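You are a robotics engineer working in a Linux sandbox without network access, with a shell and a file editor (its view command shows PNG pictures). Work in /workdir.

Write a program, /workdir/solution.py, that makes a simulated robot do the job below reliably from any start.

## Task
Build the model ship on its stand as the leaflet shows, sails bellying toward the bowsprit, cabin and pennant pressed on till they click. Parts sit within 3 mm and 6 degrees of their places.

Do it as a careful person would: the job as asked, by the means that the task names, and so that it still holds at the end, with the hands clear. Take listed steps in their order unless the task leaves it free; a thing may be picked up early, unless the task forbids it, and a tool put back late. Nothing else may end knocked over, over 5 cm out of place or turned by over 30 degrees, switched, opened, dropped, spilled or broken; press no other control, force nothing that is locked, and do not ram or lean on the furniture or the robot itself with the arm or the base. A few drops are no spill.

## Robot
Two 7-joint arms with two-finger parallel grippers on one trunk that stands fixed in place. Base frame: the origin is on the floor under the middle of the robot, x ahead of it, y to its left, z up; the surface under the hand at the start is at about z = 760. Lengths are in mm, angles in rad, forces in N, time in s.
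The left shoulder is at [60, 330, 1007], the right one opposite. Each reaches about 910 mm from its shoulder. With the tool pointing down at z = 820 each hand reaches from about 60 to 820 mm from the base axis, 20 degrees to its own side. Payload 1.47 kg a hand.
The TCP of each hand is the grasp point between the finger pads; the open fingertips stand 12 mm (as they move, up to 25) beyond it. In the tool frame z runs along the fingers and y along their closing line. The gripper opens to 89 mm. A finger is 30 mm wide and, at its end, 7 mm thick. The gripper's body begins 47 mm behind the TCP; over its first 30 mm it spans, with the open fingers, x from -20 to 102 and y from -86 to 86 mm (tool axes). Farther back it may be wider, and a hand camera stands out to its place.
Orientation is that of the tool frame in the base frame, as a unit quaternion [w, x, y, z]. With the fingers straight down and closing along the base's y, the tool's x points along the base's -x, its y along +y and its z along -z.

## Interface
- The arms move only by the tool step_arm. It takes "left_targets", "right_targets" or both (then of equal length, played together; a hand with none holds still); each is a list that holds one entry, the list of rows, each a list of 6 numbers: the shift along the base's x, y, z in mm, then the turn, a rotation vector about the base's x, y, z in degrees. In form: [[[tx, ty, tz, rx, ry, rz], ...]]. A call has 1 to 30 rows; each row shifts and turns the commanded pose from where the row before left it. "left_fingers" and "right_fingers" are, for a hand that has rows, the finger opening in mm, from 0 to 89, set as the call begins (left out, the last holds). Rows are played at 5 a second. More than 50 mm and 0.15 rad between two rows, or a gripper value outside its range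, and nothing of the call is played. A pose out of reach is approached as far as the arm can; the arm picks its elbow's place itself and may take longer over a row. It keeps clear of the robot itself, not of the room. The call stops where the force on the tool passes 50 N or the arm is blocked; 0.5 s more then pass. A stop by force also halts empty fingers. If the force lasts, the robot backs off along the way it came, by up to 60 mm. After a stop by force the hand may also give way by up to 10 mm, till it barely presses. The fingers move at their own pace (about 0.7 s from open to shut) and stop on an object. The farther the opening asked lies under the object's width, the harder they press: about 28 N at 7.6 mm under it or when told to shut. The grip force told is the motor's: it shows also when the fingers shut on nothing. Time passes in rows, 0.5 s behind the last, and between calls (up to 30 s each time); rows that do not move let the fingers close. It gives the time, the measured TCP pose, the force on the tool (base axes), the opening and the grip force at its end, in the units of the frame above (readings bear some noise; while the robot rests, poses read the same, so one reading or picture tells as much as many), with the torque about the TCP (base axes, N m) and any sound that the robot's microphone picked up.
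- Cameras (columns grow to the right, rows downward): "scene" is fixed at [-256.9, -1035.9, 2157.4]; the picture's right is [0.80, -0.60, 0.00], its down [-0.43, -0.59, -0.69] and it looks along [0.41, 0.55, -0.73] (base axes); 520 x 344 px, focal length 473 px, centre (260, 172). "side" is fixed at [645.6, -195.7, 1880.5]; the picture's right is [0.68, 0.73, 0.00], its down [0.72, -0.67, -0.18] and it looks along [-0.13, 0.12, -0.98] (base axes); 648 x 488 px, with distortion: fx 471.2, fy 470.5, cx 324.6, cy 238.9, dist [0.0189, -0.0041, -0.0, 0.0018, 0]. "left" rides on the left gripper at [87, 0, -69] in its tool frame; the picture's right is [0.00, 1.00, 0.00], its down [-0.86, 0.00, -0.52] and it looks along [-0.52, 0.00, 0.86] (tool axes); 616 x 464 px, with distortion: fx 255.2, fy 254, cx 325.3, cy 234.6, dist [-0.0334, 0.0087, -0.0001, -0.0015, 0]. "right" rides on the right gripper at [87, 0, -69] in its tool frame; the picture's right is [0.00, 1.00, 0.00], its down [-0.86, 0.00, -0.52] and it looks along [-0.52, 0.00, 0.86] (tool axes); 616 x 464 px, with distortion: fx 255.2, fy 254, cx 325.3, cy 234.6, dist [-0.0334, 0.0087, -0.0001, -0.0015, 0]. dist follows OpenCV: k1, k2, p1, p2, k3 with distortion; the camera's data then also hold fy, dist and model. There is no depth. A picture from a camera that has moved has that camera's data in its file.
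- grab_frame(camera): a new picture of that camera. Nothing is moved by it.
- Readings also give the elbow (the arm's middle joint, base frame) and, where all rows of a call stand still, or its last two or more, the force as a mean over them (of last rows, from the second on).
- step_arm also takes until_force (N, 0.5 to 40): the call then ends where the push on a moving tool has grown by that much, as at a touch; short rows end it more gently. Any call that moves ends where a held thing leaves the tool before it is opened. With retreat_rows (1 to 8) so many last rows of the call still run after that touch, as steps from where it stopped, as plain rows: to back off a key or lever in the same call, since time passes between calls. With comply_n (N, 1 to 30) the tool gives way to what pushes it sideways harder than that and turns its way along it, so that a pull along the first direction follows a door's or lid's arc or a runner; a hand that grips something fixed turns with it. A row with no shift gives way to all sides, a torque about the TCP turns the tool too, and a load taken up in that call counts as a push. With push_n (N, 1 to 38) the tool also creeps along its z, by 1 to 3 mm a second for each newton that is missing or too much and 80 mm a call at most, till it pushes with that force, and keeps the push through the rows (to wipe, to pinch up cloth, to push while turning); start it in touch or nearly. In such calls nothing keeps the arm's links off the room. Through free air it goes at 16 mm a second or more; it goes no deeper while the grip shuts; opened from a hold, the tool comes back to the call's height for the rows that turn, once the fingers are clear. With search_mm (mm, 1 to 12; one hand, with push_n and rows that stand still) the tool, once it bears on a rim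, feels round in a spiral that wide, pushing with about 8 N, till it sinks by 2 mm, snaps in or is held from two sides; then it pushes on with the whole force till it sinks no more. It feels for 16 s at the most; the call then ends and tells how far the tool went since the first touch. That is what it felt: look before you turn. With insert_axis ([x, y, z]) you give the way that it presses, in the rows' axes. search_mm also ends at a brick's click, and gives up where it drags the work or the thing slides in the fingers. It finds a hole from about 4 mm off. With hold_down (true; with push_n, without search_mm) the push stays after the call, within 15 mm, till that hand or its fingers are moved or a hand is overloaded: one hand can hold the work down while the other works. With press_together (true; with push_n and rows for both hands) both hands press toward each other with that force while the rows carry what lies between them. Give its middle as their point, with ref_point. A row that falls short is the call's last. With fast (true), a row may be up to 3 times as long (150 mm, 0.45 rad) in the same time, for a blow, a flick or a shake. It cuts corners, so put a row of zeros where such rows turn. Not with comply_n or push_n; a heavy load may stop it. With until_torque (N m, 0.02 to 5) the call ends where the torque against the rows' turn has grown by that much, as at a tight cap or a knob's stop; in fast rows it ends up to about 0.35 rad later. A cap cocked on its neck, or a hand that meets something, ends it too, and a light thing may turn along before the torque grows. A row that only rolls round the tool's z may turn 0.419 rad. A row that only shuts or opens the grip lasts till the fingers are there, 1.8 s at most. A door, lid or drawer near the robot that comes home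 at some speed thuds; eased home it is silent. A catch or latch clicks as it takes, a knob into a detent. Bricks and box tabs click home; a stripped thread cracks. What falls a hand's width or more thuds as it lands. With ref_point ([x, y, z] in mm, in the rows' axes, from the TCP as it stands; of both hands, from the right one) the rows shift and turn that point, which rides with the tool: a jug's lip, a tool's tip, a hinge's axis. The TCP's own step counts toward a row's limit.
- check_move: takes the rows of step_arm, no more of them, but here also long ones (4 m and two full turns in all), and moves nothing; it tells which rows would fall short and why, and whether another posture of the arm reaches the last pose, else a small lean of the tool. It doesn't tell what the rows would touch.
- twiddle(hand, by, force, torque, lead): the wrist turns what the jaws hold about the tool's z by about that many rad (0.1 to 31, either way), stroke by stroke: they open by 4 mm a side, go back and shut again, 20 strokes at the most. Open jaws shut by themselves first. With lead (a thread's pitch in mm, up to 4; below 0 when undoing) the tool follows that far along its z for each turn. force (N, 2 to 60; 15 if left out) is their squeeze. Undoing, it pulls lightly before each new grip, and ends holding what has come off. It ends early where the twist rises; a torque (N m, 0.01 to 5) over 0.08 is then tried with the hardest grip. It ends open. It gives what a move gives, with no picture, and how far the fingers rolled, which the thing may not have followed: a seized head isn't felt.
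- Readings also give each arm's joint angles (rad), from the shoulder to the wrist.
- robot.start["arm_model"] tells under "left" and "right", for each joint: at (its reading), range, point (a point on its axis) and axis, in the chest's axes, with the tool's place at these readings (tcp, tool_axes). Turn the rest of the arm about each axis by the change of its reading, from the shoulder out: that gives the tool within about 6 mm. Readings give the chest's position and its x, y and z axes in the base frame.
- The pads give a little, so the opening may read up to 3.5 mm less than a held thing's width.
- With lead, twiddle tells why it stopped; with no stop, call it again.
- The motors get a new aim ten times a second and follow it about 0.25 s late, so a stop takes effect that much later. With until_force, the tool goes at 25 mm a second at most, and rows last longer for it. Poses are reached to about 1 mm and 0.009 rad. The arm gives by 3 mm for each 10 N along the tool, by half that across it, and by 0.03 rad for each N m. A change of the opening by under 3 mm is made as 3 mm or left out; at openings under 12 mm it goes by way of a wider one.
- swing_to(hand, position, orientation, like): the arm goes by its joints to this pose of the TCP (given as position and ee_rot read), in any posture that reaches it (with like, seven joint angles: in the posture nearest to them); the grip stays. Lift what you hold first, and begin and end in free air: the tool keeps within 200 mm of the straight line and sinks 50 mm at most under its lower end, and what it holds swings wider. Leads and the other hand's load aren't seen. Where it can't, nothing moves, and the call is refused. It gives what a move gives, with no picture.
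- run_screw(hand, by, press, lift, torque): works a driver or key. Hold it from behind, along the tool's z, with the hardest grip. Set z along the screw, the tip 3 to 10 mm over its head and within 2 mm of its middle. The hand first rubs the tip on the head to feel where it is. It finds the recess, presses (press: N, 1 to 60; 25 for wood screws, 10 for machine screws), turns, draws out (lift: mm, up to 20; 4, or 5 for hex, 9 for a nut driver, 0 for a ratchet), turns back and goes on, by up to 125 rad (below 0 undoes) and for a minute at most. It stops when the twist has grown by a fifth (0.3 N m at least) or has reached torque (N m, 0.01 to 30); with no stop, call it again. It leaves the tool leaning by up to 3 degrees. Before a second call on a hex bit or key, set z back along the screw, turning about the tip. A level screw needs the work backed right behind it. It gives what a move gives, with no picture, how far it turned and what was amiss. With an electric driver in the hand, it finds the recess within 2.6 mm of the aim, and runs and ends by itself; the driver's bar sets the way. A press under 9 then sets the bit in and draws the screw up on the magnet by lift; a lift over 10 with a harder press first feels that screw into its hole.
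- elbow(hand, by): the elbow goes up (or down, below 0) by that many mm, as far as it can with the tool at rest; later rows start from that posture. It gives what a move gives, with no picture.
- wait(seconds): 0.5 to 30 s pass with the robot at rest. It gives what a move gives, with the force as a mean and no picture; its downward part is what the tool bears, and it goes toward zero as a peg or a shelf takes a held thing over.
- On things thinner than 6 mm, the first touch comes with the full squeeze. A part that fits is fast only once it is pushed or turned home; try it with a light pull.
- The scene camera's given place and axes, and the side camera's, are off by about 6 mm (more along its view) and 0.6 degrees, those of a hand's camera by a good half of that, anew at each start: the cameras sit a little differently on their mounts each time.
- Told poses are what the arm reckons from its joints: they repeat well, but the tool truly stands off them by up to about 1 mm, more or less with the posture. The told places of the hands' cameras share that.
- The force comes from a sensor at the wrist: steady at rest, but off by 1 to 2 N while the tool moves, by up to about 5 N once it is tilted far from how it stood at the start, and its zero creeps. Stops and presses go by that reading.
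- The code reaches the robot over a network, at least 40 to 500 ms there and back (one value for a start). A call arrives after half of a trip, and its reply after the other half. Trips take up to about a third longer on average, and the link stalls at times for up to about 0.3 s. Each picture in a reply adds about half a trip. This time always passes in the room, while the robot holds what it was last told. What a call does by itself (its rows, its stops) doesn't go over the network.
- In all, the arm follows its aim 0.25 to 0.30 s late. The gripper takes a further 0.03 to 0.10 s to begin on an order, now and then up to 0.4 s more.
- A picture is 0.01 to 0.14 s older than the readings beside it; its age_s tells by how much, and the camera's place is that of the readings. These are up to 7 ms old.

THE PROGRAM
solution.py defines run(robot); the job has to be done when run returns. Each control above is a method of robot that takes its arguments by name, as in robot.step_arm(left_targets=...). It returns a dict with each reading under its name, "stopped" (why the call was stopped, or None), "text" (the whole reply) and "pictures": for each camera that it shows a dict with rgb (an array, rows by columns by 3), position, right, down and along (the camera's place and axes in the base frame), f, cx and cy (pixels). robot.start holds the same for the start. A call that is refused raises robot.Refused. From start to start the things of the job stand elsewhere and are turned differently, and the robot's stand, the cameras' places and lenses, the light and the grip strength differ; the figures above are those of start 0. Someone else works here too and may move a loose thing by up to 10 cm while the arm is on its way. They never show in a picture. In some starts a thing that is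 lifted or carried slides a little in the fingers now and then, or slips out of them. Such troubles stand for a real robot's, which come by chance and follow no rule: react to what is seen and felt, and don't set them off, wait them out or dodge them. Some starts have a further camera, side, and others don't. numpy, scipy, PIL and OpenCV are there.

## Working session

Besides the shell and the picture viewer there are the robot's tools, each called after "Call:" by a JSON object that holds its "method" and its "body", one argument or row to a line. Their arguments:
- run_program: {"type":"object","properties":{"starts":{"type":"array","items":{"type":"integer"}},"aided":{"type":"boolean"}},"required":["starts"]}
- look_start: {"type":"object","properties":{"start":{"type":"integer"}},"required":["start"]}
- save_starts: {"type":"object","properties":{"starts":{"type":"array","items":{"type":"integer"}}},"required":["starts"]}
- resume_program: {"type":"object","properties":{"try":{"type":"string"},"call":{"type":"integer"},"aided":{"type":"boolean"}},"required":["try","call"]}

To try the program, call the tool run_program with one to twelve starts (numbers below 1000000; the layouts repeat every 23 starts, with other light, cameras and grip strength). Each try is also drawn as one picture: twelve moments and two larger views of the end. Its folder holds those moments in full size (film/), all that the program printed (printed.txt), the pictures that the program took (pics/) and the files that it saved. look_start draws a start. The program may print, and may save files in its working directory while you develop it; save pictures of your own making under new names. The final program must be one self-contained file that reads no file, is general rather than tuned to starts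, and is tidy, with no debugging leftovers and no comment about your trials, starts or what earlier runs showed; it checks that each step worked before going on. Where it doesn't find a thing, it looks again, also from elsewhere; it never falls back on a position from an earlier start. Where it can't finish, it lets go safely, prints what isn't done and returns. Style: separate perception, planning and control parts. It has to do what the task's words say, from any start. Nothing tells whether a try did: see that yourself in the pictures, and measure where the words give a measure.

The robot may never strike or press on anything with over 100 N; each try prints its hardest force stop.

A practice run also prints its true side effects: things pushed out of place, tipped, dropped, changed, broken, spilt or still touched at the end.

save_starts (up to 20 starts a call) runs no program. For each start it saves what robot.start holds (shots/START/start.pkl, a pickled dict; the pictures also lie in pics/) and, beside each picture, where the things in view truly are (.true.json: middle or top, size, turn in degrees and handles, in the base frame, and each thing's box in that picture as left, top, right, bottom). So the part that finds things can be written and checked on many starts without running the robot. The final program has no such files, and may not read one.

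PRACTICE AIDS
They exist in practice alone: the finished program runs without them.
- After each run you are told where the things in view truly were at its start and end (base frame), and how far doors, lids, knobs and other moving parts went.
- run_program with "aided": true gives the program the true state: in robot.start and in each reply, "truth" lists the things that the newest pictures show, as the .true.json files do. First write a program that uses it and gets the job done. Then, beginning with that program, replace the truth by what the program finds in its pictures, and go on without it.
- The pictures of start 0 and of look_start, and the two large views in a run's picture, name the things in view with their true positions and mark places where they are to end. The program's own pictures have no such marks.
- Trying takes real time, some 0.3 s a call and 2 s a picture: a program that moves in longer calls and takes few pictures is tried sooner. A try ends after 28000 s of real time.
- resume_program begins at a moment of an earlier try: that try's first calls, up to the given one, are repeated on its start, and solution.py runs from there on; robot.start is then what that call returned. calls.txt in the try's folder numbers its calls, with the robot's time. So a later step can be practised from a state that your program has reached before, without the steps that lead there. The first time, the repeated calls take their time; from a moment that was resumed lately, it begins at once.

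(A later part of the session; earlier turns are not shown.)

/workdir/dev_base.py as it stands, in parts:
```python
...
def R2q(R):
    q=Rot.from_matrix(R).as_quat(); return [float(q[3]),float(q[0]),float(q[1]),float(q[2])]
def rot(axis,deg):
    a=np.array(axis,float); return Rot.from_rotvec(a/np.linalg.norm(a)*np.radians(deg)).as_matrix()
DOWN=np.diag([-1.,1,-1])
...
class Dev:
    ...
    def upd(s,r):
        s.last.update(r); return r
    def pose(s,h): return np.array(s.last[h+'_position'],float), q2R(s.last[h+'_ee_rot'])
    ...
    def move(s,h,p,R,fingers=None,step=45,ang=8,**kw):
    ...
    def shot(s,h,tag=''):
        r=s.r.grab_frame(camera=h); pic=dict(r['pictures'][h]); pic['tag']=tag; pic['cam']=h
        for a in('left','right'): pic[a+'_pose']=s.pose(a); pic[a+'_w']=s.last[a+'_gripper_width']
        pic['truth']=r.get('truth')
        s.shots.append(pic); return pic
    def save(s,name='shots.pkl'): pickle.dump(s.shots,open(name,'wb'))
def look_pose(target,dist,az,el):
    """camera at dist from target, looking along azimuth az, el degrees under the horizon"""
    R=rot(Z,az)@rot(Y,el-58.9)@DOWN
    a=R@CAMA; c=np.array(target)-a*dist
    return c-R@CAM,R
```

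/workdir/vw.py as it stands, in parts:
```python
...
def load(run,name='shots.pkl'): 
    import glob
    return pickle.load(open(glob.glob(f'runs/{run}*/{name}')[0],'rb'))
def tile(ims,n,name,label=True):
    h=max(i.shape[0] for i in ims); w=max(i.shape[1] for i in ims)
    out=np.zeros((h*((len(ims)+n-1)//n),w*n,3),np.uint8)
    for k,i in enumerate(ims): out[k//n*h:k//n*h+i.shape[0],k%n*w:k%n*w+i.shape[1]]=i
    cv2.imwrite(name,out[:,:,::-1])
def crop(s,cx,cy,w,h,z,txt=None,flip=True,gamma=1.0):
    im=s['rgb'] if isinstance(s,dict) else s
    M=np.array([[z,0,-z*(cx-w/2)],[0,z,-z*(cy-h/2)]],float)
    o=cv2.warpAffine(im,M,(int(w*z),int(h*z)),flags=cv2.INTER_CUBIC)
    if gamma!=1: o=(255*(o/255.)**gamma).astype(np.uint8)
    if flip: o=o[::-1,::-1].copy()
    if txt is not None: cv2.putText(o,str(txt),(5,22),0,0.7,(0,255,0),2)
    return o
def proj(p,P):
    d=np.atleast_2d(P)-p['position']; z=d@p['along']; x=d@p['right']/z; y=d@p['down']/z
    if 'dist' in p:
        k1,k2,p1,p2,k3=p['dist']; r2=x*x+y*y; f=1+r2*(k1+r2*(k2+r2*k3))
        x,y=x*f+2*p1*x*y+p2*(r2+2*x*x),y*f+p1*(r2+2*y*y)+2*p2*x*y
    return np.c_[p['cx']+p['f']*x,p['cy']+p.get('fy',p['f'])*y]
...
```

```bash
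cd /workdir; head -2 runs/005_start0/printed.txt | cut -c1-1200; grep -E "^touch|refused" runs/005_start0/printed.txt;  grep -E "^move" runs/005_start0/printed.txt | head -13 | cut -c1-200; python3 -c "
from vw import *
S=load('005')
print([(i,s['tag']) for i,s in enumerate(S)])
tile([crop(S[i],308,232,616,464,1,i,gamma=0.6) for i in (0,1,2,6,12,14)],3,'v/a.png')
"
```

```text
{'stopped': None, 'text': "right hand would fall short: row 2 (row 2: the arm would meet the robot's body; short by 0.0 mm and 1.623 rad; another posture of the arm reaches the last pose)", 'right hand would fall short': "row 2 (row 2: the arm would meet the robot's body; short by 0.0 mm and 1.623 rad; another posture of the arm reaches the last pose)", 'pictures': {}}
{'stopped': None, 'text': 'right hand would fall short: row 1, 2 (row 1: the arm is stretched; short by 111.0 mm and 0.0 rad; no clear posture reaches the last pose from here; it does with the tool turned by [0.0, -0.524, 0.0] rad about the base axes)', 'right hand would fall short': 'row 1, 2 (row 1: the arm is stretched; short by 111.0 mm and 0.0 rad; no clear posture reaches the last pose from here; it does with the tool turned by [0.0, -0.524, 0.0] rad about the base axes)', 'pictures': {}}
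touch 0 [520.4, 10.1, 784.5] [0.0, -0.1, 0.2] 0.0
touch 8 [520.3, 10.0, 785.0] [0.2, -0.2, 0.1] 8.0
touch 20 [520.1, 9.3, 785.4] [-0.2, 0.1, 0.1] 19.9
touch 40 [519.8, 9.8, 784.3] [-0.3, -0.1, 0.2] 40.1
touch 60 [520.4, 9.7, 781.4] [0.0, 0.5, 0.9] 60.0
touch 89 [519.9, 9.3, 772.6] [-0.2, 0.6, 0.5] 88.7
move left [450 120 950] err [ 0.  -0.5 -0.2] [ 0.   0.2 -0.1] None F [0.1, -0.5, -0.5] w 88.7 J [0.714, -0.066, -0.216, 2.166, -0.016, 1.045, -2.637] [] t 1.4
move left [450 120 950] err [-0.1  0.2  0. ] [ 0.  -0.2 11.3] None F [0.0, -0.2, 0.0] w 88.7 J [2.635, -1.831, -0.874, 2.033, -1.511, 2.304, -3.061] [] t 10.5
move right [ 450.    27.8 1027. ] err [-0.2 -0.2 -0.4] [-0.1  0.2  0. ] None F [-0.6, 0.2, -0.6] w 88.7 J [0.157, -0.089, 0.323, 2.213, 1.197, 0.908, 1.312] [] t 12.1
move left [450 120 950] err [-0.1  0.8 -0.7] [ 0.  -0.2 11.3] None F [-0.2, 0.0, 0.1] w 88.7 J [2.705, -1.911, -0.798, 2.035, -1.58, 2.4, -3.06] [] t 13.7
move left [450 120 950] err [-0.1  0.8 -0.6] [ 0.  -0.2 11.3] None F [0.1, -0.2, 0.1] w 60.0 J [2.705, -1.911, -0.798, 2.035, -1.58, 2.4, -3.06] [] t 16.4
move left [450 120 950] err [-0.1  0.8 -0.6] [ 0.  -0.2 11.3] None F [-0.2, -0.3, -0.1] w 40.1 J [2.705, -1.911, -0.798, 2.035, -1.58, 2.4, -3.06] [] t 19.1
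move left [450 120 950] err [-0.1  0.8 -0.6] [ 0.  -0.2 11.3] None F [-0.2, -0.2, -0.2] w 19.9 J [2.705, -1.911, -0.798, 2.035, -1.58, 2.4, -3.06] [] t 21.8
move left [450 120 950] err [-0.1  0.8 -0.6] [ 0.  -0.2 11.3] None F [0.1, 0.0, -0.1] w 8.0 J [2.705, -1.911, -0.798, 2.035, -1.58, 2.4, -3.06] [] t 24.0
move left [450 120 950] err [-0.1  0.8 -0.6] [ 0.  -0.2 11.3] None F [0.0, 0.1, 0.1] w 0.0 J [2.705, -1.911, -0.798, 2.035, -1.58, 2.4, -3.06] [] t 26.7
move left [450 120 950] err [-0.5  0.   0.8] [0.  0.1 0.1] None F [-0.1, 0.0, -0.5] w 0.0 J [2.512, -1.662, -1.007, 2.037, -1.384, 2.114, -1.707] [] t 30.7
move left [ 450  200 1000] err [ 0.1  0.2 -0.7] [-0.2  0.  -0.1] None F [0.1, -0.2, -0.1] w 0.0 J [2.368, -1.644, -0.866, 2.033, -1.285, 2.225, -1.81] [] t 32.0
move left [520  10 800] err [0.6 0.5 0.5] [ 0.   0.  -0.1] None F [0.3, 0.2, -0.1] w 0.0 J [2.749, -1.677, -1.388, 1.747, -1.644, 1.77, -1.806] [] t 36.9
move left [520  10 760] err [ 0.4  0.2 24.5] [-0.1 -0.1 -0.1] stopped in row 11 (left hand): the force on the tool changed by as much as was asked; the commanded pose now lies on the row's line, as fa
[(0, 'grip_side'), (1, 'grip_front'), (2, 'w89'), (3, 'w89'), (4, 'w60'), (5, 'w60'), (6, 'w40'), (7, 'w40'), (8, 'w20'), (9, 'w20'), (10, 'w8'), (11, 'w8'), (12, 'w0'), (13, 'w0'), (14, 'closed_side'), (15, 'overstand')]
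```

View /workdir/v/a.png

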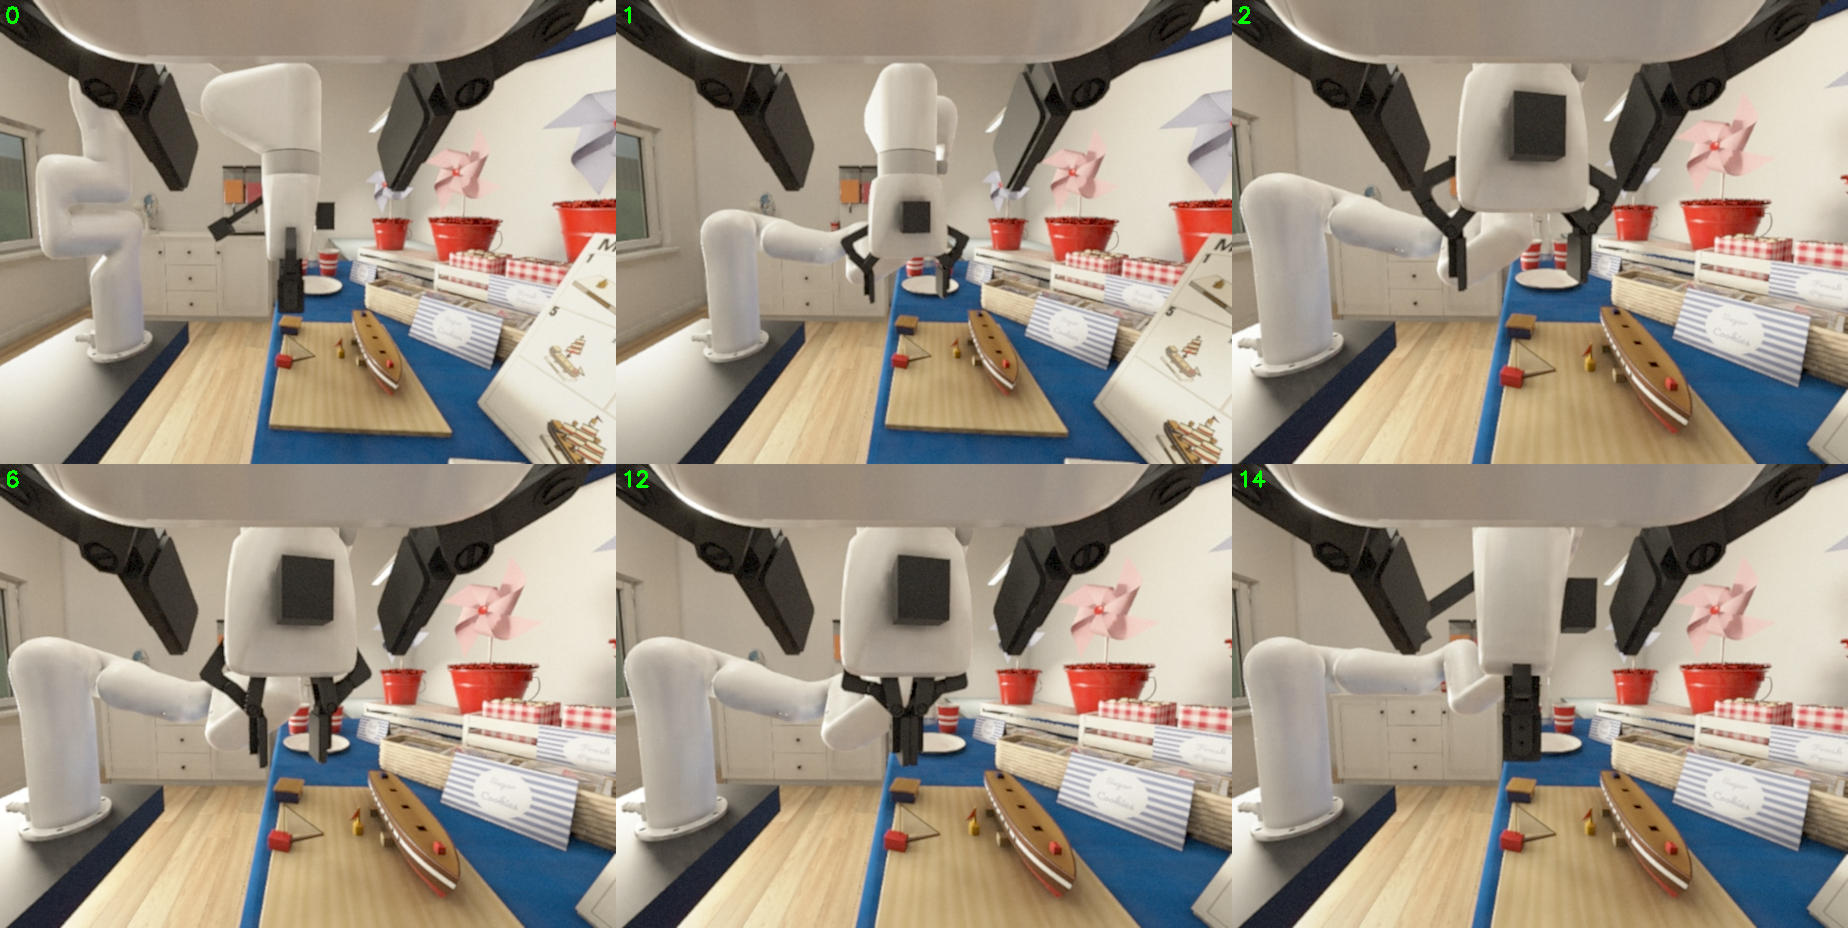

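```bash
cd /workdir; cat >> vw.py <<'E'
def plane(p,o,u,v,ur,vr,res,grid=None,gamma=1.0):
    """rectify picture onto the plane o+a*u+b*v; a to the right, b upward"""
    a=np.arange(ur[0],ur[1],res); b=np.arange(vr[1],vr[0],-res); A,B=np.meshgrid(a,b)
    uv=proj(p,np.array(o)+A.reshape(-1,1)*np.array(u)+B.reshape(-1,1)*np.array(v)).astype(np.float32)
    im=cv2.remap(p['rgb'],uv[:,0].reshape(A.shape),uv[:,1].reshape(A.shape),cv2.INTER_CUBIC)
    if gamma!=1: im=(255*(im/255.)**gamma).astype(np.uint8)
    if grid:
        ov=im.copy()
        for g in np.arange(np.ceil(ur[0]/grid)*grid,ur[1],grid):
            x=int(round((g-ur[0])/res)); cv2.line(ov,(x,0),(x,im.shape[0]),(0,255,0),1)
        for g in np.arange(np.ceil(vr[0]/grid)*grid,vr[1],grid):
            y=int(round((vr[1]-g)/res)); cv2.line(ov,(0,y),(im.shape[1],y),(0,255,0),1)
        im=cv2.addWeighted(im,0.7,ov,0.3,0)
        for g in np.arange(np.ceil(ur[0]/grid)*grid,ur[1],grid): cv2.putText(im,'%g'%g,(int((g-ur[0])/res)+1,12),0,0.38,(255,0,255),1)
        for g in np.arange(np.ceil(vr[0]/grid)*grid,vr[1],grid): cv2.putText(im,'%g'%g,(0,int((vr[1]-g)/res)-1),0,0.38,(255,0,255),1)
    return im
E
python3 -c "
from vw import *
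S=load('005')
ims=[]
for i,ax,vr in((0,0,(-30,290)),(1,1,(-30,290)),(2,1,(-30,130)),(6,1,(-30,130)),(10,1,(-30,130)),(14,0,(-30,130))):
    p,R=S[i]['left_pose']; ims.append(plane(S[i],p,R[:,ax],-R[:,2],(-120,120),vr,0.45,20,0.6))
tile(ims[:2],2,'v/a.png');tile(ims[2:],2,'v/b.png')
a=cv2.imread('v/a.png');b=cv2.imread('v/b.png');cv2.imwrite('v/a.png',np.vstack([a,b]))
"
```

```text
(no output)
```

View /workdir/v/a.png

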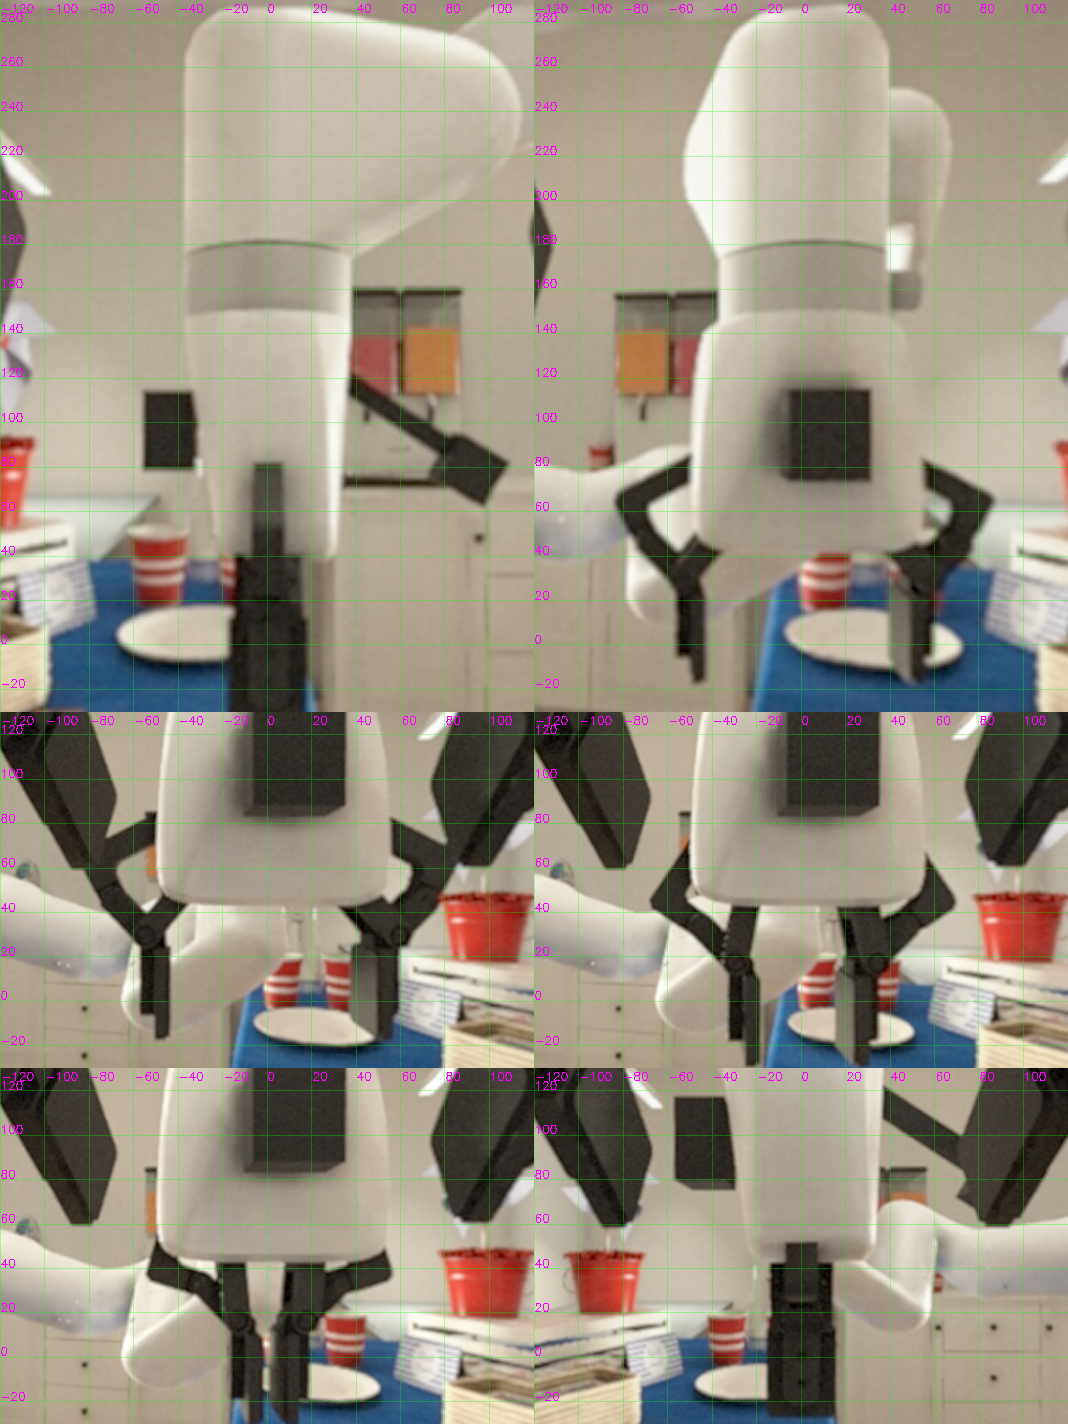

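```bash
cd /workdir
cat > kin.py <<'E'
import numpy as np
from scipy.spatial.transform import Rotation as Rot
def skew(a): return np.array([[0,-a[2],a[1]],[a[2],0,-a[0]],[-a[1],a[0],0]])
class Kin:
    def __init__(s,start,h):
        m=start['arm_model'][h]; c=np.array(start['chest position']); A=np.array(start['chest axes']).T
        s.at=np.array(m['at']); s.lo,s.hi=np.array(m['range']).T
        s.pt=np.array(m['point'])@A.T+c; s.ax=np.array(m['axis'])@A.T; s.ax/=np.linalg.norm(s.ax,axis=1)[:,None]
        s.tcp=A@np.array(m['tcp'])+c; s.R=A@np.array(m['tool_axes']).T
        s.K=[skew(a) for a in s.ax]; s.K2=[k@k for k in s.K]; s.sign=np.sign(s.ax[0][2])
    def fk(s,q):
        q=np.atleast_2d(q); n=len(q); R=np.tile(np.eye(3),(n,1,1)); t=np.zeros((n,3)); P=np.empty((n,7,3));A=np.empty((n,7,3))
        d=q-s.at; sn=np.sin(d); cs=1-np.cos(d)
        for i in range(7):
            P[:,i]=R@s.pt[i]+t; A[:,i]=R@s.ax[i]
            R=R@(np.eye(3)+sn[:,i,None,None]*s.K[i]+cs[:,i,None,None]*s.K2[i]); t=P[:,i]-R@s.pt[i]
        return R@s.tcp+t,R@s.R,P,A
    def solve(s,p,R,q,iters=40,pull=0.15):
        q=np.array(q,float); lo,hi=s.lo+0.12,s.hi-0.12; lo[3]=0.55
        for it in range(iters):
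            t,Rq,P,A=s.fk(q)
            e=np.c_[(p-t)/300,Rot.from_matrix(R@Rq.transpose(0,2,1)).as_rotvec()]
            J=np.concatenate([np.cross(A,t[:,None]-P)/300,A],2).transpose(0,2,1)
            Jp=J.transpose(0,2,1)@np.linalg.inv(J@J.transpose(0,2,1)+np.eye(6)*(0.003 if it<iters-8 else 1e-4))
            g=-s.grad(q)*(pull if it<iters-8 else 0)
            dq=(Jp@(e-(J@g[...,None])[...,0])[...,None])[...,0]+g
            dq*=np.minimum(1,0.5/(abs(dq).max(1,keepdims=True)+1e-9)); q=np.clip(q+dq,lo,hi)
        t,Rq,P,A=s.fk(q)
        ok=(np.linalg.norm(p-t,axis=1)<1)&(Rot.from_matrix(R@Rq.transpose(0,2,1)).magnitude()<0.01)
        return q,ok
    W=np.array([0.3,0.1,1,0,0.1,0,0])
    def over(s,q): return np.maximum(q-(s.hi-0.6),0)+np.minimum(q-(s.lo+0.6),0)
    def grad(s,q): return s.W*q+8*s.over(q)
    def cost(s,q): return (s.W*q*q+8*s.over(q)**2).sum(-1)
    def ik(s,p,R):
        az=np.arctan2(p[1]-s.pt[0][1],p[0]-s.pt[0][0])*s.sign
        seeds=np.array([[az,0.3,0,1.5,a,b,c] for a,b in((0,1.2),(1.3,1.2),(-1.3,1.2),(0,-0.6)) for c in(-2.4,-0.8,0.8,2.4)])
        q,ok=s.solve(np.array(p,float),R,seeds); q=q[ok]
        return q[np.argsort(s.cost(q))]
E
cat >> dev_base.py <<'E'
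class Dev2(Dev):
    def __init__(s,robot):
        super().__init__(robot); s.K={h:Kin(robot.start,h) for h in('left','right')}
    def swing(s,h,p,R):
        qs=s.K[h].ik(p,R)
        if not len(qs): print('NO IK',h,p); return None
        q0=np.array(s.last[h+'_joint angles']); q=qs[np.argmin(s.K[h].cost(qs)+0.03*((qs-q0)**2).sum(1))]
        try: r=s.upd(s.r.swing_to(hand=h,position=list(map(float,p)),orientation=R2q(R),like=list(map(float,q))))
        except s.r.Refused as e: print('REFUSED',h,p,e); return None
        print('swing',h,np.round(p,1),'err',np.round(s.pose(h)[0]-p,1),r['stopped'],'want',q.round(2),'got',r[h+'_joint angles'],'t',r['time']); return r
    def grip(s,h,w):
        r=s.upd(s.r.step_arm(**{h+'_targets':[[[0]*6]],h+'_fingers':w})); print('grip',h,w,r[h+'_gripper_width'],r[h+'_gripper_force'],r[h+'_force'],r['stopped']); return r
    def feel(s,h,tag=''):
        r=s.upd(s.r.wait(seconds=0.6)); print('feel',tag,r[h+'_position'],r[h+'_mean force'],r[h+'_wrist_torque'],r[h+'_gripper_width'],[v for k,v in r.items() if 'sound' in k or 'hear' in k]); return r
E
cat kin.py dev_base.py > solution.py; cat >> solution.py <<'E'
def run(robot):
    d=Dev2(robot)
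    d.move('left',[400,300,1000],DOWN)
    R=rot(Z,-94)@DOWN
    d.swing('right',[663,-61,880],R)
    d.shot('right','overstand')
    r=d.move('right',[663,-61,778],R,step=4,until_force=4)
    d.grip('right',70); d.feel('right')
    r=d.move('right',[663,-61,800],R,step=5); d.feel('right')
    d.move('right',[540,-61,800],rot(Z,-50)@R)
    r=d.move('right',[540,-61,770],rot(Z,-50)@R,step=2,until_force=10)
    d.grip('right',89)
    d.move('right',[540,-61,950],rot(Z,-50)@R)
    d.shot('right','overstand')
    d.save()
E
```

```text
(no output)
```

Call:
{"method": "run_program", "body": {
  "starts": [0],
  "aided": true
}}

```text
start 0: the program ran to its end; ended at 23 s after 13 calls; force stops 0; side effects: none; picture: runs/006_start0/film.png
truly, at the start (base frame, mm): ship stand middle [663.0, -61.0, 784.0], turned -94.0 degrees; ship hull middle [609.0, 248.0, 796.0], turned -93.0 degrees; short mast middle [630.0, -302.0, 782.0], turned -91.0 degrees; tall mast middle [541.0, -481.0, 782.0], turned -67.0 degrees; middle mast middle [470.0, -298.0, 779.0], turned -162.0 degrees; bowsprit middle [459.0, 219.0, 799.0], turned -17.0 degrees; stern cabin middle [449.0, 358.0, 782.0], turned 77.0 degrees; pennant cap middle [540.0, 247.0, 789.0], turned -135.0 degrees; ship parts board middle [549.0, 246.0, 771.0], turned -93.0 degrees; ship parts board middle [558.0, -363.0, 774.0], turned -93.0 degrees
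truly, at the end (base frame, mm): ship stand middle [540.0, -61.0, 784.0], turned -144.0 degrees; ship hull middle [609.0, 248.0, 796.0], turned -93.0 degrees; short mast middle [630.0, -302.0, 782.0], turned -91.0 degrees; tall mast middle [541.0, -481.0, 782.0], turned -67.0 degrees; middle mast middle [470.0, -298.0, 779.0], turned -162.0 degrees; bowsprit middle [459.0, 219.0, 799.0], turned -17.0 degrees; stern cabin middle [449.0, 358.0, 782.0], turned 77.0 degrees; pennant cap middle [540.0, 247.0, 789.0], turned -135.0 degrees; ship parts board middle [549.0, 246.0, 771.0], turned -93.0 degrees; leaflet middle [830.0, -70.0, 893.0], turned -90.0 degrees; ship parts board middle [558.0, -363.0, 774.0], turned -93.0 degrees; striped menu card middle [794.0, 306.0, 802.0], turned -55.0 degrees; wrapped whale biscuit middle [747.0, 497.0, 813.0], turned -54.0 degrees
move left [ 400  300 1000] err [0.  0.4 0.3] [-0.2  0.1 -0.1] None F [0.0, -0.3, -0.1] w 88.7 J [0.552, -0.501, -0.393, 2.379, -0.192, 1.237, -2.878] [] t 1.6
swing right [663 -61 880] err [ 0.   0.2 -1.1] None want [ 0.39  0.75  0.04  1.21 -0.03  1.18 -1.06] got [0.38, 0.752, 0.059, 1.211, -0.038, 1.182, -1.063] t 3.9
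move right [663 -61 778] err [ 0.1 -0.2  0.6] [-0.2 -0.3  0.1] None F [0.0, 0.0, 0.0] w 88.7 J [0.382, 0.871, 0.056, 1.306, -0.059, 0.965, -1.051] [] t 9.9
grip right 70 84.7 27.8 [-1.8, -1.0, 2.2] None
feel  [662.8, -61.3, 779.1] [0.36, -0.76, 1.63] [-0.02, 0.15, -0.01] 84.7 []
move right [663 -61 800] err [ 0.2  0.7 -0.6] [0.  0.3 0.1] None F [0.0, 0.0, -7.9] w 84.7 J [0.377, 0.846, 0.063, 1.283, -0.052, 1.019, -1.054] [] t 13.9
feel  [663.1, -60.1, 799.2] [0.15, 0.02, -7.95] [-0.05, 0.0, 0.01] 84.7 []
move right [540 -61 800] err [-0.3 -0.2  0.4] [-0.1  0.1 -0.1] None F [0.2, 0.0, -7.5] w 84.7 J [0.588, 0.483, -0.082, 1.897, 0.051, 0.766, -0.148] [] t 17.3
move right [540 -61 770] err [-0.5 -0.2  9.3] [-0.2 -0.2  0. ] stopped in row 15 (right hand): the force on the tool changed by as much as was asked; the commanded pose now lies on the row's line, as far along as the tool got F [-0.1, 0.0, -7.0] w 84.7 J [0.583, 0.522, -0.077, 1.911, 0.054, 0.71, -0.152] [] t 20.9
grip right 89 88.7 0.0 [0.0, 0.0, 0.0] None
move right [540 -61 950] err [-0.9 -0.7 -1.1] [-0.   0.1  0. ] None F [0.1, 0.0, -0.6] w 88.7 J [0.576, 0.278, -0.073, 1.742, 0.023, 1.124, -0.133] [] t 23.1
```

```bash
cd /workdir
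cat kin.py dev_base.py > solution.py; cat >> solution.py <<'E'
def run(robot):
    d=Dev2(robot)
    C=np.array([480,60,960.])
    p,R=look_pose(C+[0,0,15],150,90,5); d.swing('right',p,R)
    def show(tag,c,yaw,z,w0,w1,off,dists=(150,)):
        R=rot(Z,yaw)@DOWN
        d.swing('left',[c[0],c[1],900],R); d.grip('left',w0); d.move('left',[c[0],c[1],z],R,step=20); d.shot('left',tag+'_pre'); d.grip('left',w1); d.shot('left',tag+'_held')
        d.move('left',[c[0],c[1],900],R,step=20); d.feel('left',tag); d.shot('left',tag+'_up')
        for dist in dists:
          p,Rv=look_pose(C+[0,0,15],dist,90,5); d.move('right',p,Rv)
          for a in (0,90,180,270):
            Rs=rot(Z,a)@DOWN
            if d.swing('left',C+[0,0,off],Rs): d.shot('right',tag+'_side%d'%a)
          for t in (50,85):
            Rs=rot(X,-t)@rot(Z,90)@DOWN
            if d.swing('left',C-Rs[:,2]*off,Rs): d.shot('right',tag+'_under%d'%t)
        d.swing('left',[c[0],c[1],900],R); d.move('left',[c[0],c[1],z+0.5],R,step=20); d.grip('left',w0); d.move('left',[c[0],c[1],900],R)
    show('cabin',[449,358],77+90-180,804,65,30,25)
    a=np.radians(-17); show('bowsprit',np.array([459,219])-23*np.array([np.cos(a),np.sin(a)]),-17,798,36,5,15)
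    a=np.radians(-135); show('pennant',np.array([540,247])-10.5*np.array([np.cos(a),np.sin(a)]),45,798,30,5,15)
    p,Rv=look_pose(C+[0,0,15],260,90,5); d.move('right',p,Rv)
    show('hull',[609,248],-93+180,815,80,40,25,(260,))
    d.save()
E
```

```text
(no output)
```

Call:
{"method": "run_program", "body": {
  "starts": [0],
  "aided": true
}}

```text
start 0: the program ran to its end; ended at 142 s after 96 calls; force stops 0; side effects: none; picture: runs/007_start0/film.png
truly, at the start (base frame, mm): ship stand middle [663.0, -61.0, 784.0], turned -94.0 degrees; ship hull middle [609.0, 248.0, 796.0], turned -93.0 degrees; short mast middle [630.0, -302.0, 782.0], turned -91.0 degrees; tall mast middle [541.0, -481.0, 782.0], turned -67.0 degrees; middle mast middle [470.0, -298.0, 779.0], turned -162.0 degrees; bowsprit middle [459.0, 219.0, 799.0], turned -17.0 degrees; stern cabin middle [449.0, 358.0, 782.0], turned 77.0 degrees; pennant cap middle [540.0, 247.0, 789.0], turned -135.0 degrees; ship parts board middle [549.0, 246.0, 771.0], turned -93.0 degrees; ship parts board middle [558.0, -363.0, 774.0], turned -93.0 degrees
truly, at the end (base frame, mm): ship stand middle [663.0, -61.0, 784.0], turned -94.0 degrees; ship hull middle [609.0, 248.0, 796.0], turned -93.0 degrees; short mast middle [630.0, -302.0, 782.0], turned -91.0 degrees; tall mast middle [541.0, -481.0, 782.0], turned -67.0 degrees; middle mast middle [470.0, -298.0, 779.0], turned -162.0 degrees; bowsprit middle [461.0, 240.0, 799.0], turned 46.0 degrees; stern cabin middle [473.0, 117.0, 782.0], turned 167.0 degrees; pennant cap middle [544.0, 245.0, 789.0], turned -115.0 degrees; ship parts board middle [549.0, 246.0, 771.0], turned -93.0 degrees; striped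 menu card middle [794.0, 306.0, 802.0], turned -55.0 degrees; wrapped whale biscuit middle [819.0, 401.0, 831.0], turned -53.0 degrees; wrapped lifebuoy biscuit middle [816.0, 400.0, 813.0], turned -55.0 degrees; wrapped sailboat biscuit middle [818.0, 401.0, 795.0], turned -52.0 degrees; wrapped whale biscuit middle [817.0, 401.0, 777.0], turned -54.0 degrees; long woven basket middle [852.0, 352.0, 797.0], turned -55.0 degrees; wrapped sailboat biscuit middle [886.0, 303.0, 831.0], turned -54.0 degrees
t [ 480.   -92.  1027.2] err [-0.1 -0.5 -0.5] [ 0.3 -0.   0.1] None F [-0.8, 0.3, -0.6] w 88.7 J [0.353, -0.112, -0.19, 2.224, 1.054, 1.134, 1.196] [] t 108.6
swing left [609 248 900] err [ 0.8 -0.1  0.8] None want [ 0.12  0.34  0.03  1.79 -0.01  1.01 -1.47] got [0.127, 0.346, 0.023, 1.789, -0.009, 1.007, -1.471] t 110.3
grip left 80 79.6 0.1 [-0.1, 0.0, -0.2] None
move left [609 248 815] err [-0.1 -0.2 -0.2] [0.1 0.1 0.1] None F [0.0, -0.3, -0.3] w 79.6 J [0.124, 0.471, 0.028, 1.869, -0.019, 0.803, -1.461] [] t 113.1
grip left 40 54.7 28.2 [-0.3, -0.1, 0.0] None
move left [609 248 900] err [-0.3  0.7  0.1] [-0.1 -0.1 -0.4] None F [0.2, 0.0, -2.1] w 54.7 J [0.113, 0.344, 0.038, 1.794, -0.016, 1.002, -1.473] [] t 116.2
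feel hull [608.7, 248.7, 899.9] [-0.11, -0.19, -2.23] [0.02, -0.03, 0.0] 54.7 []
move right [ 480.   -92.  1027.2] err [ 0.1 -0.1  0.2] [ 0.1 -0.   0.1] None F [-0.5, 0.4, -0.8] w 88.7 J [0.353, -0.11, -0.188, 2.218, 1.051, 1.134, 1.201] [] t 118.3
swing left [480.  60. 985.] err [-0.8  0.  -0.4] None want [ 0.4   0.09  0.17  1.89 -0.02  1.17 -2.56] got [0.342, 0.089, 0.239, 1.887, -0.023, 1.171, -2.553] t 120.4
swing left [480.  60. 985.] err [-0.4 -0.2 -0.2] None want [ 0.45  0.09  0.13  1.89 -0.01  1.17 -0.99] got [0.389, 0.091, 0.19, 1.883, -0.017, 1.173, -0.991] t 123.1
swing left [480.  60. 985.] err [-0.1  0.3  0.2] None want [ 0.45  0.09  0.13  1.89 -0.01  1.17  0.58] got [0.438, 0.089, 0.14, 1.883, -0.016, 1.173, 0.583] t 125.8
swing left [480.  60. 985.] err [-0.2 -0.2 -0.2] None want [ 0.45  0.09  0.13  1.89 -0.01  1.17  2.15] got [0.485, 0.087, 0.091, 1.887, -0.012, 1.168, 2.15] t 128.5
swing left [480.   79.2 976.1] err [0.  0.3 0.1] None want [ 0.19 -0.04  0.04  2.26  1.07  1.02 -1.99] got [0.239, -0.044, -0.012, 2.26, 1.07, 1.019, -1.984] t 134.1
swing left [480.   84.9 962.2] err [0.7 0.2 0.2] None want [-0.    0.22  0.02  2.31  1.53  1.49 -2.53] got [-0.005, 0.222, 0.017, 2.307, 1.531, 1.489, -2.531] t 135.7
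swing left [609 248 900] err [0.3 0.3 0.1] None want [ 0.13  0.34  0.02  1.79 -0.01  1.01 -1.47] got [0.138, 0.344, 0.007, 1.792, 0.003, 1.004, -1.484] t 138.4
move left [609.  248.  815.5] err [0.2 0.  0.7] [-0.1  0.1  0.4] None F [-0.1, 0.3, -0.1] w 54.7 J [0.136, 0.468, 0.012, 1.869, -0.005, 0.805, -1.464] [] t 140.1
grip left 80 79.6 0.1 [0.1, -0.2, -0.2] None
move left [609 248 900] err [-0.6 -0.2  0.6] [ 0.1  0.1 -0.1] None F [-0.4, -0.2, -0.8] w 79.6 J [0.129, 0.344, 0.023, 1.792, -0.009, 1.007, -1.471] [] t 142.1
```

```bash
cd /workdir; grep -nE "^grip|^feel|REFU|NO IK" runs/007_start0/printed.txt | cut -c1-220; python3 -c "
from vw import *
S=load('007')
print([(i,s['tag']) for i,s in enumerate(S)])
tile([crop(s,325,255,180,150,1.7,s['tag'],gamma=0.7) for s in S if 'hull' not in s['tag']],6,'v/a.png')
"
```

```text
3:grip left 65 64.8 0.1 [-0.1, 0.1, 0.0] None
5:grip left 30 47.7 28.0 [0.2, 0.1, 0.3] None
7:feel cabin [448.9, 357.7, 899.3] [0.05, -0.02, -0.42] [0.0, -0.02, 0.0] 47.7 []
10:REFUSED left [480.  60. 985.] it found no way there; nothing moved
17:grip left 65 64.8 0.0 [0.0, -0.1, 0.0] None
20:grip left 36 35.9 0.1 [-0.1, 0.0, -0.5] None
22:grip left 5 18.1 27.9 [-0.3, 0.0, -0.2] None
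24:feel bowsprit [437.0, 225.6, 900.2] [-0.1, -0.03, -0.47] [0.01, -0.04, 0.0] 18.1 []
26:REFUSED left [480.  60. 975.] it found no way there; nothing moved
27:REFUSED left [480.  60. 975.] it found no way there; nothing moved
29:REFUSED left [480.  60. 975.] it found no way there; nothing moved
30:REFUSED left [480.          71.49066665 969.64181415] it found no way there; nothing moved
31:REFUSED left [480.          74.94292047 961.30733614] it found no way there; nothing moved
34:grip left 36 35.5 0.0 [-0.1, -0.1, -0.1] None
37:grip left 30 29.6 0.2 [-0.3, 0.0, -0.1] None
39:grip left 5 14.8 25.4 [0.0, -0.5, -0.3] None
41:feel pennant [547.5, 254.0, 899.9] [-0.15, -0.1, -0.38] [0.01, -0.03, 0.0] 14.8 []
44:REFUSED left [480.  60. 975.] it found no way there; nothing moved
45:REFUSED left [480.  60. 975.] it found no way there; nothing moved
47:REFUSED left [480.          71.49066665 969.64181415] it found no way there; nothing moved
48:REFUSED left [480.          74.94292047 961.30733614] it found no way there; nothing moved
51:grip left 30 29.6 0.0 [-0.3, 0.0, -0.4] None
55:grip left 80 79.6 0.1 [-0.1, 0.0, -0.2] None
57:grip left 40 54.7 28.2 [-0.3, -0.1, 0.0] None
59:feel hull [608.7, 248.7, 899.9] [-0.11, -0.19, -2.23] [0.02, -0.03, 0.0] 54.7 []
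69:grip left 80 79.6 0.1 [0.1, -0.2, -0.2] None
[(0, 'cabin_pre'), (1, 'cabin_held'), (2, 'cabin_up'), (3, 'cabin_side0'), (4, 'cabin_side180'), (5, 'cabin_side270'), (6, 'cabin_under50'), (7, 'cabin_under85'), (8, 'bowsprit_pre'), (9, 'bowsprit_held'), (10, 'bowsprit_up'), (11, 'bowsprit_side180'), (12, 'pennant_pre'), (13, 'pennant_held'), (14, 'pennant_up'), (15, 'pennant_side0'), (16, 'pennant_side270'), (17, 'hull_pre'), (18, 'hull_held'), (19, 'hull_up'), (20, 'hull_side0'), (21, 'hull_side90'), (22, 'hull_side180'), (23, 'hull_side270'), (24, 'hull_under50'), (25, 'hull_under85')]
```

View /workdir/v/a.png

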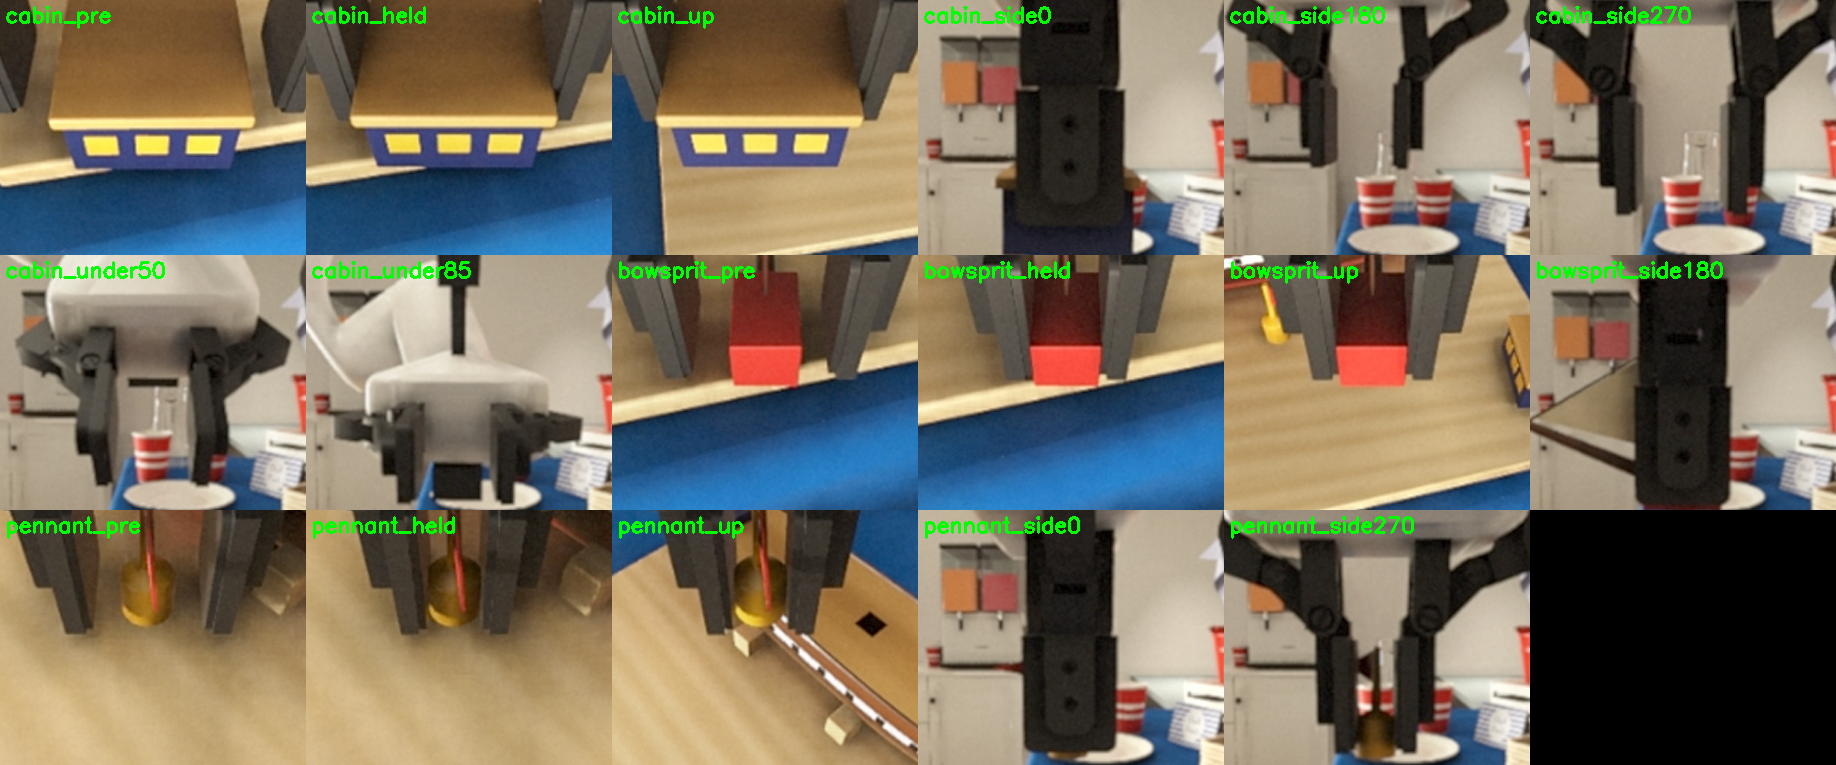

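```bash
cd /workdir; sed -n 8,16p runs/007_start0/printed.txt | cut -c1-420; sed -n 10,24p runs/007_start0/calls.txt; python3 -c "
from vw import *
S=load('007')
print([(s['tag'],s['left_w']) for s in S[:8]])
tile([crop(s,325,250,320,200,1.9,s['tag'],gamma=0.7) for s in S[19:] if s['tag'] not in ('hull_side180',)],3,'v/a.png')
"
```

```text
move right [ 480.    17.6 1017.6] err [-0.6  0.4  0.6] [ 0.1 -0.1 -0.1] None F [-0.8, 0.4, -0.2] w 88.7 J [0.494, -0.003, -0.058, 2.143, 1.169, 0.92, 1.281] [] t 19.7
swing left [480.  60. 985.] err [ 0.3 -0.2 -0.2] None want [ 0.4   0.09  0.17  1.89 -0.02  1.17 -2.56] got [0.36, 0.089, 0.22, 1.885, -0.021, 1.168, -2.552] t 26.5
REFUSED left [480.  60. 985.] it found no way there; nothing moved
swing left [480.  60. 985.] err [-6.2 51.1 10.6] stopped (left hand): the held thing left the tool; the commanded pose is now the measured one want [ 0.45  0.09  0.13  1.89 -0.01  1.17  0.58] got [0.311, -0.021, 0.173, 1.981, 0.007, 1.185, -1.206] t 29.3
swing left [480.  60. 985.] err [0.1 0.8 0.2] None want [ 0.45  0.09  0.13  1.89 -0.01  1.17  2.15] got [0.375, 0.087, 0.202, 1.887, -0.017, 1.169, 2.155] t 34.0
swing left [480.   79.2 976.1] err [ 0.6  0.2 -0.1] None want [ 0.18 -0.04  0.05  2.26  1.07  1.02 -1.99] got [0.159, -0.042, 0.066, 2.257, 1.072, 1.025, -1.991] t 39.6
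swing left [480.   84.9 962.2] err [ 0.4 -0.  -0.2] None want [-0.    0.22  0.02  2.31  1.53  1.49 -2.53] got [0.026, 0.222, -0.012, 2.306, 1.529, 1.491, -2.522] t 41.2
swing left [449 358 900] err [0.3 0.1 0.5] None want [-0.45 -0.19  0.37  2.44  0.09  0.89  2.77] got [-0.44, -0.188, 0.36, 2.433, 0.089, 0.887, 2.77] t 48.1
move left [449.  358.  804.5] err [-0.6  0.5 -1. ] [ 0.2 -0.   0.3] None F [0.3, 0.0, 0.0] w 30.0 J [-0.445, 0.042, 0.372, 2.536, -0.035, 0.567, 2.875] [] t 49.7
10 18.9 s grab_frame
11 19.7 s step_arm
12 26.5 s swing_to
13 26.6 s grab_frame
14 29.3 s swing_to
15 29.4 s grab_frame
16 34.0 s swing_to
17 34.1 s grab_frame
18 39.6 s swing_to
19 39.7 s grab_frame
20 41.2 s swing_to
21 41.3 s grab_frame
22 48.1 s swing_to
23 49.7 s step_arm
24 50.7 s step_arm
[('cabin_pre', 64.8), ('cabin_held', 47.7), ('cabin_up', 47.7), ('cabin_side0', 47.7), ('cabin_side180', 30.0), ('cabin_side270', 30.0), ('cabin_under50', 30.0), ('cabin_under85', 30.0)]
```

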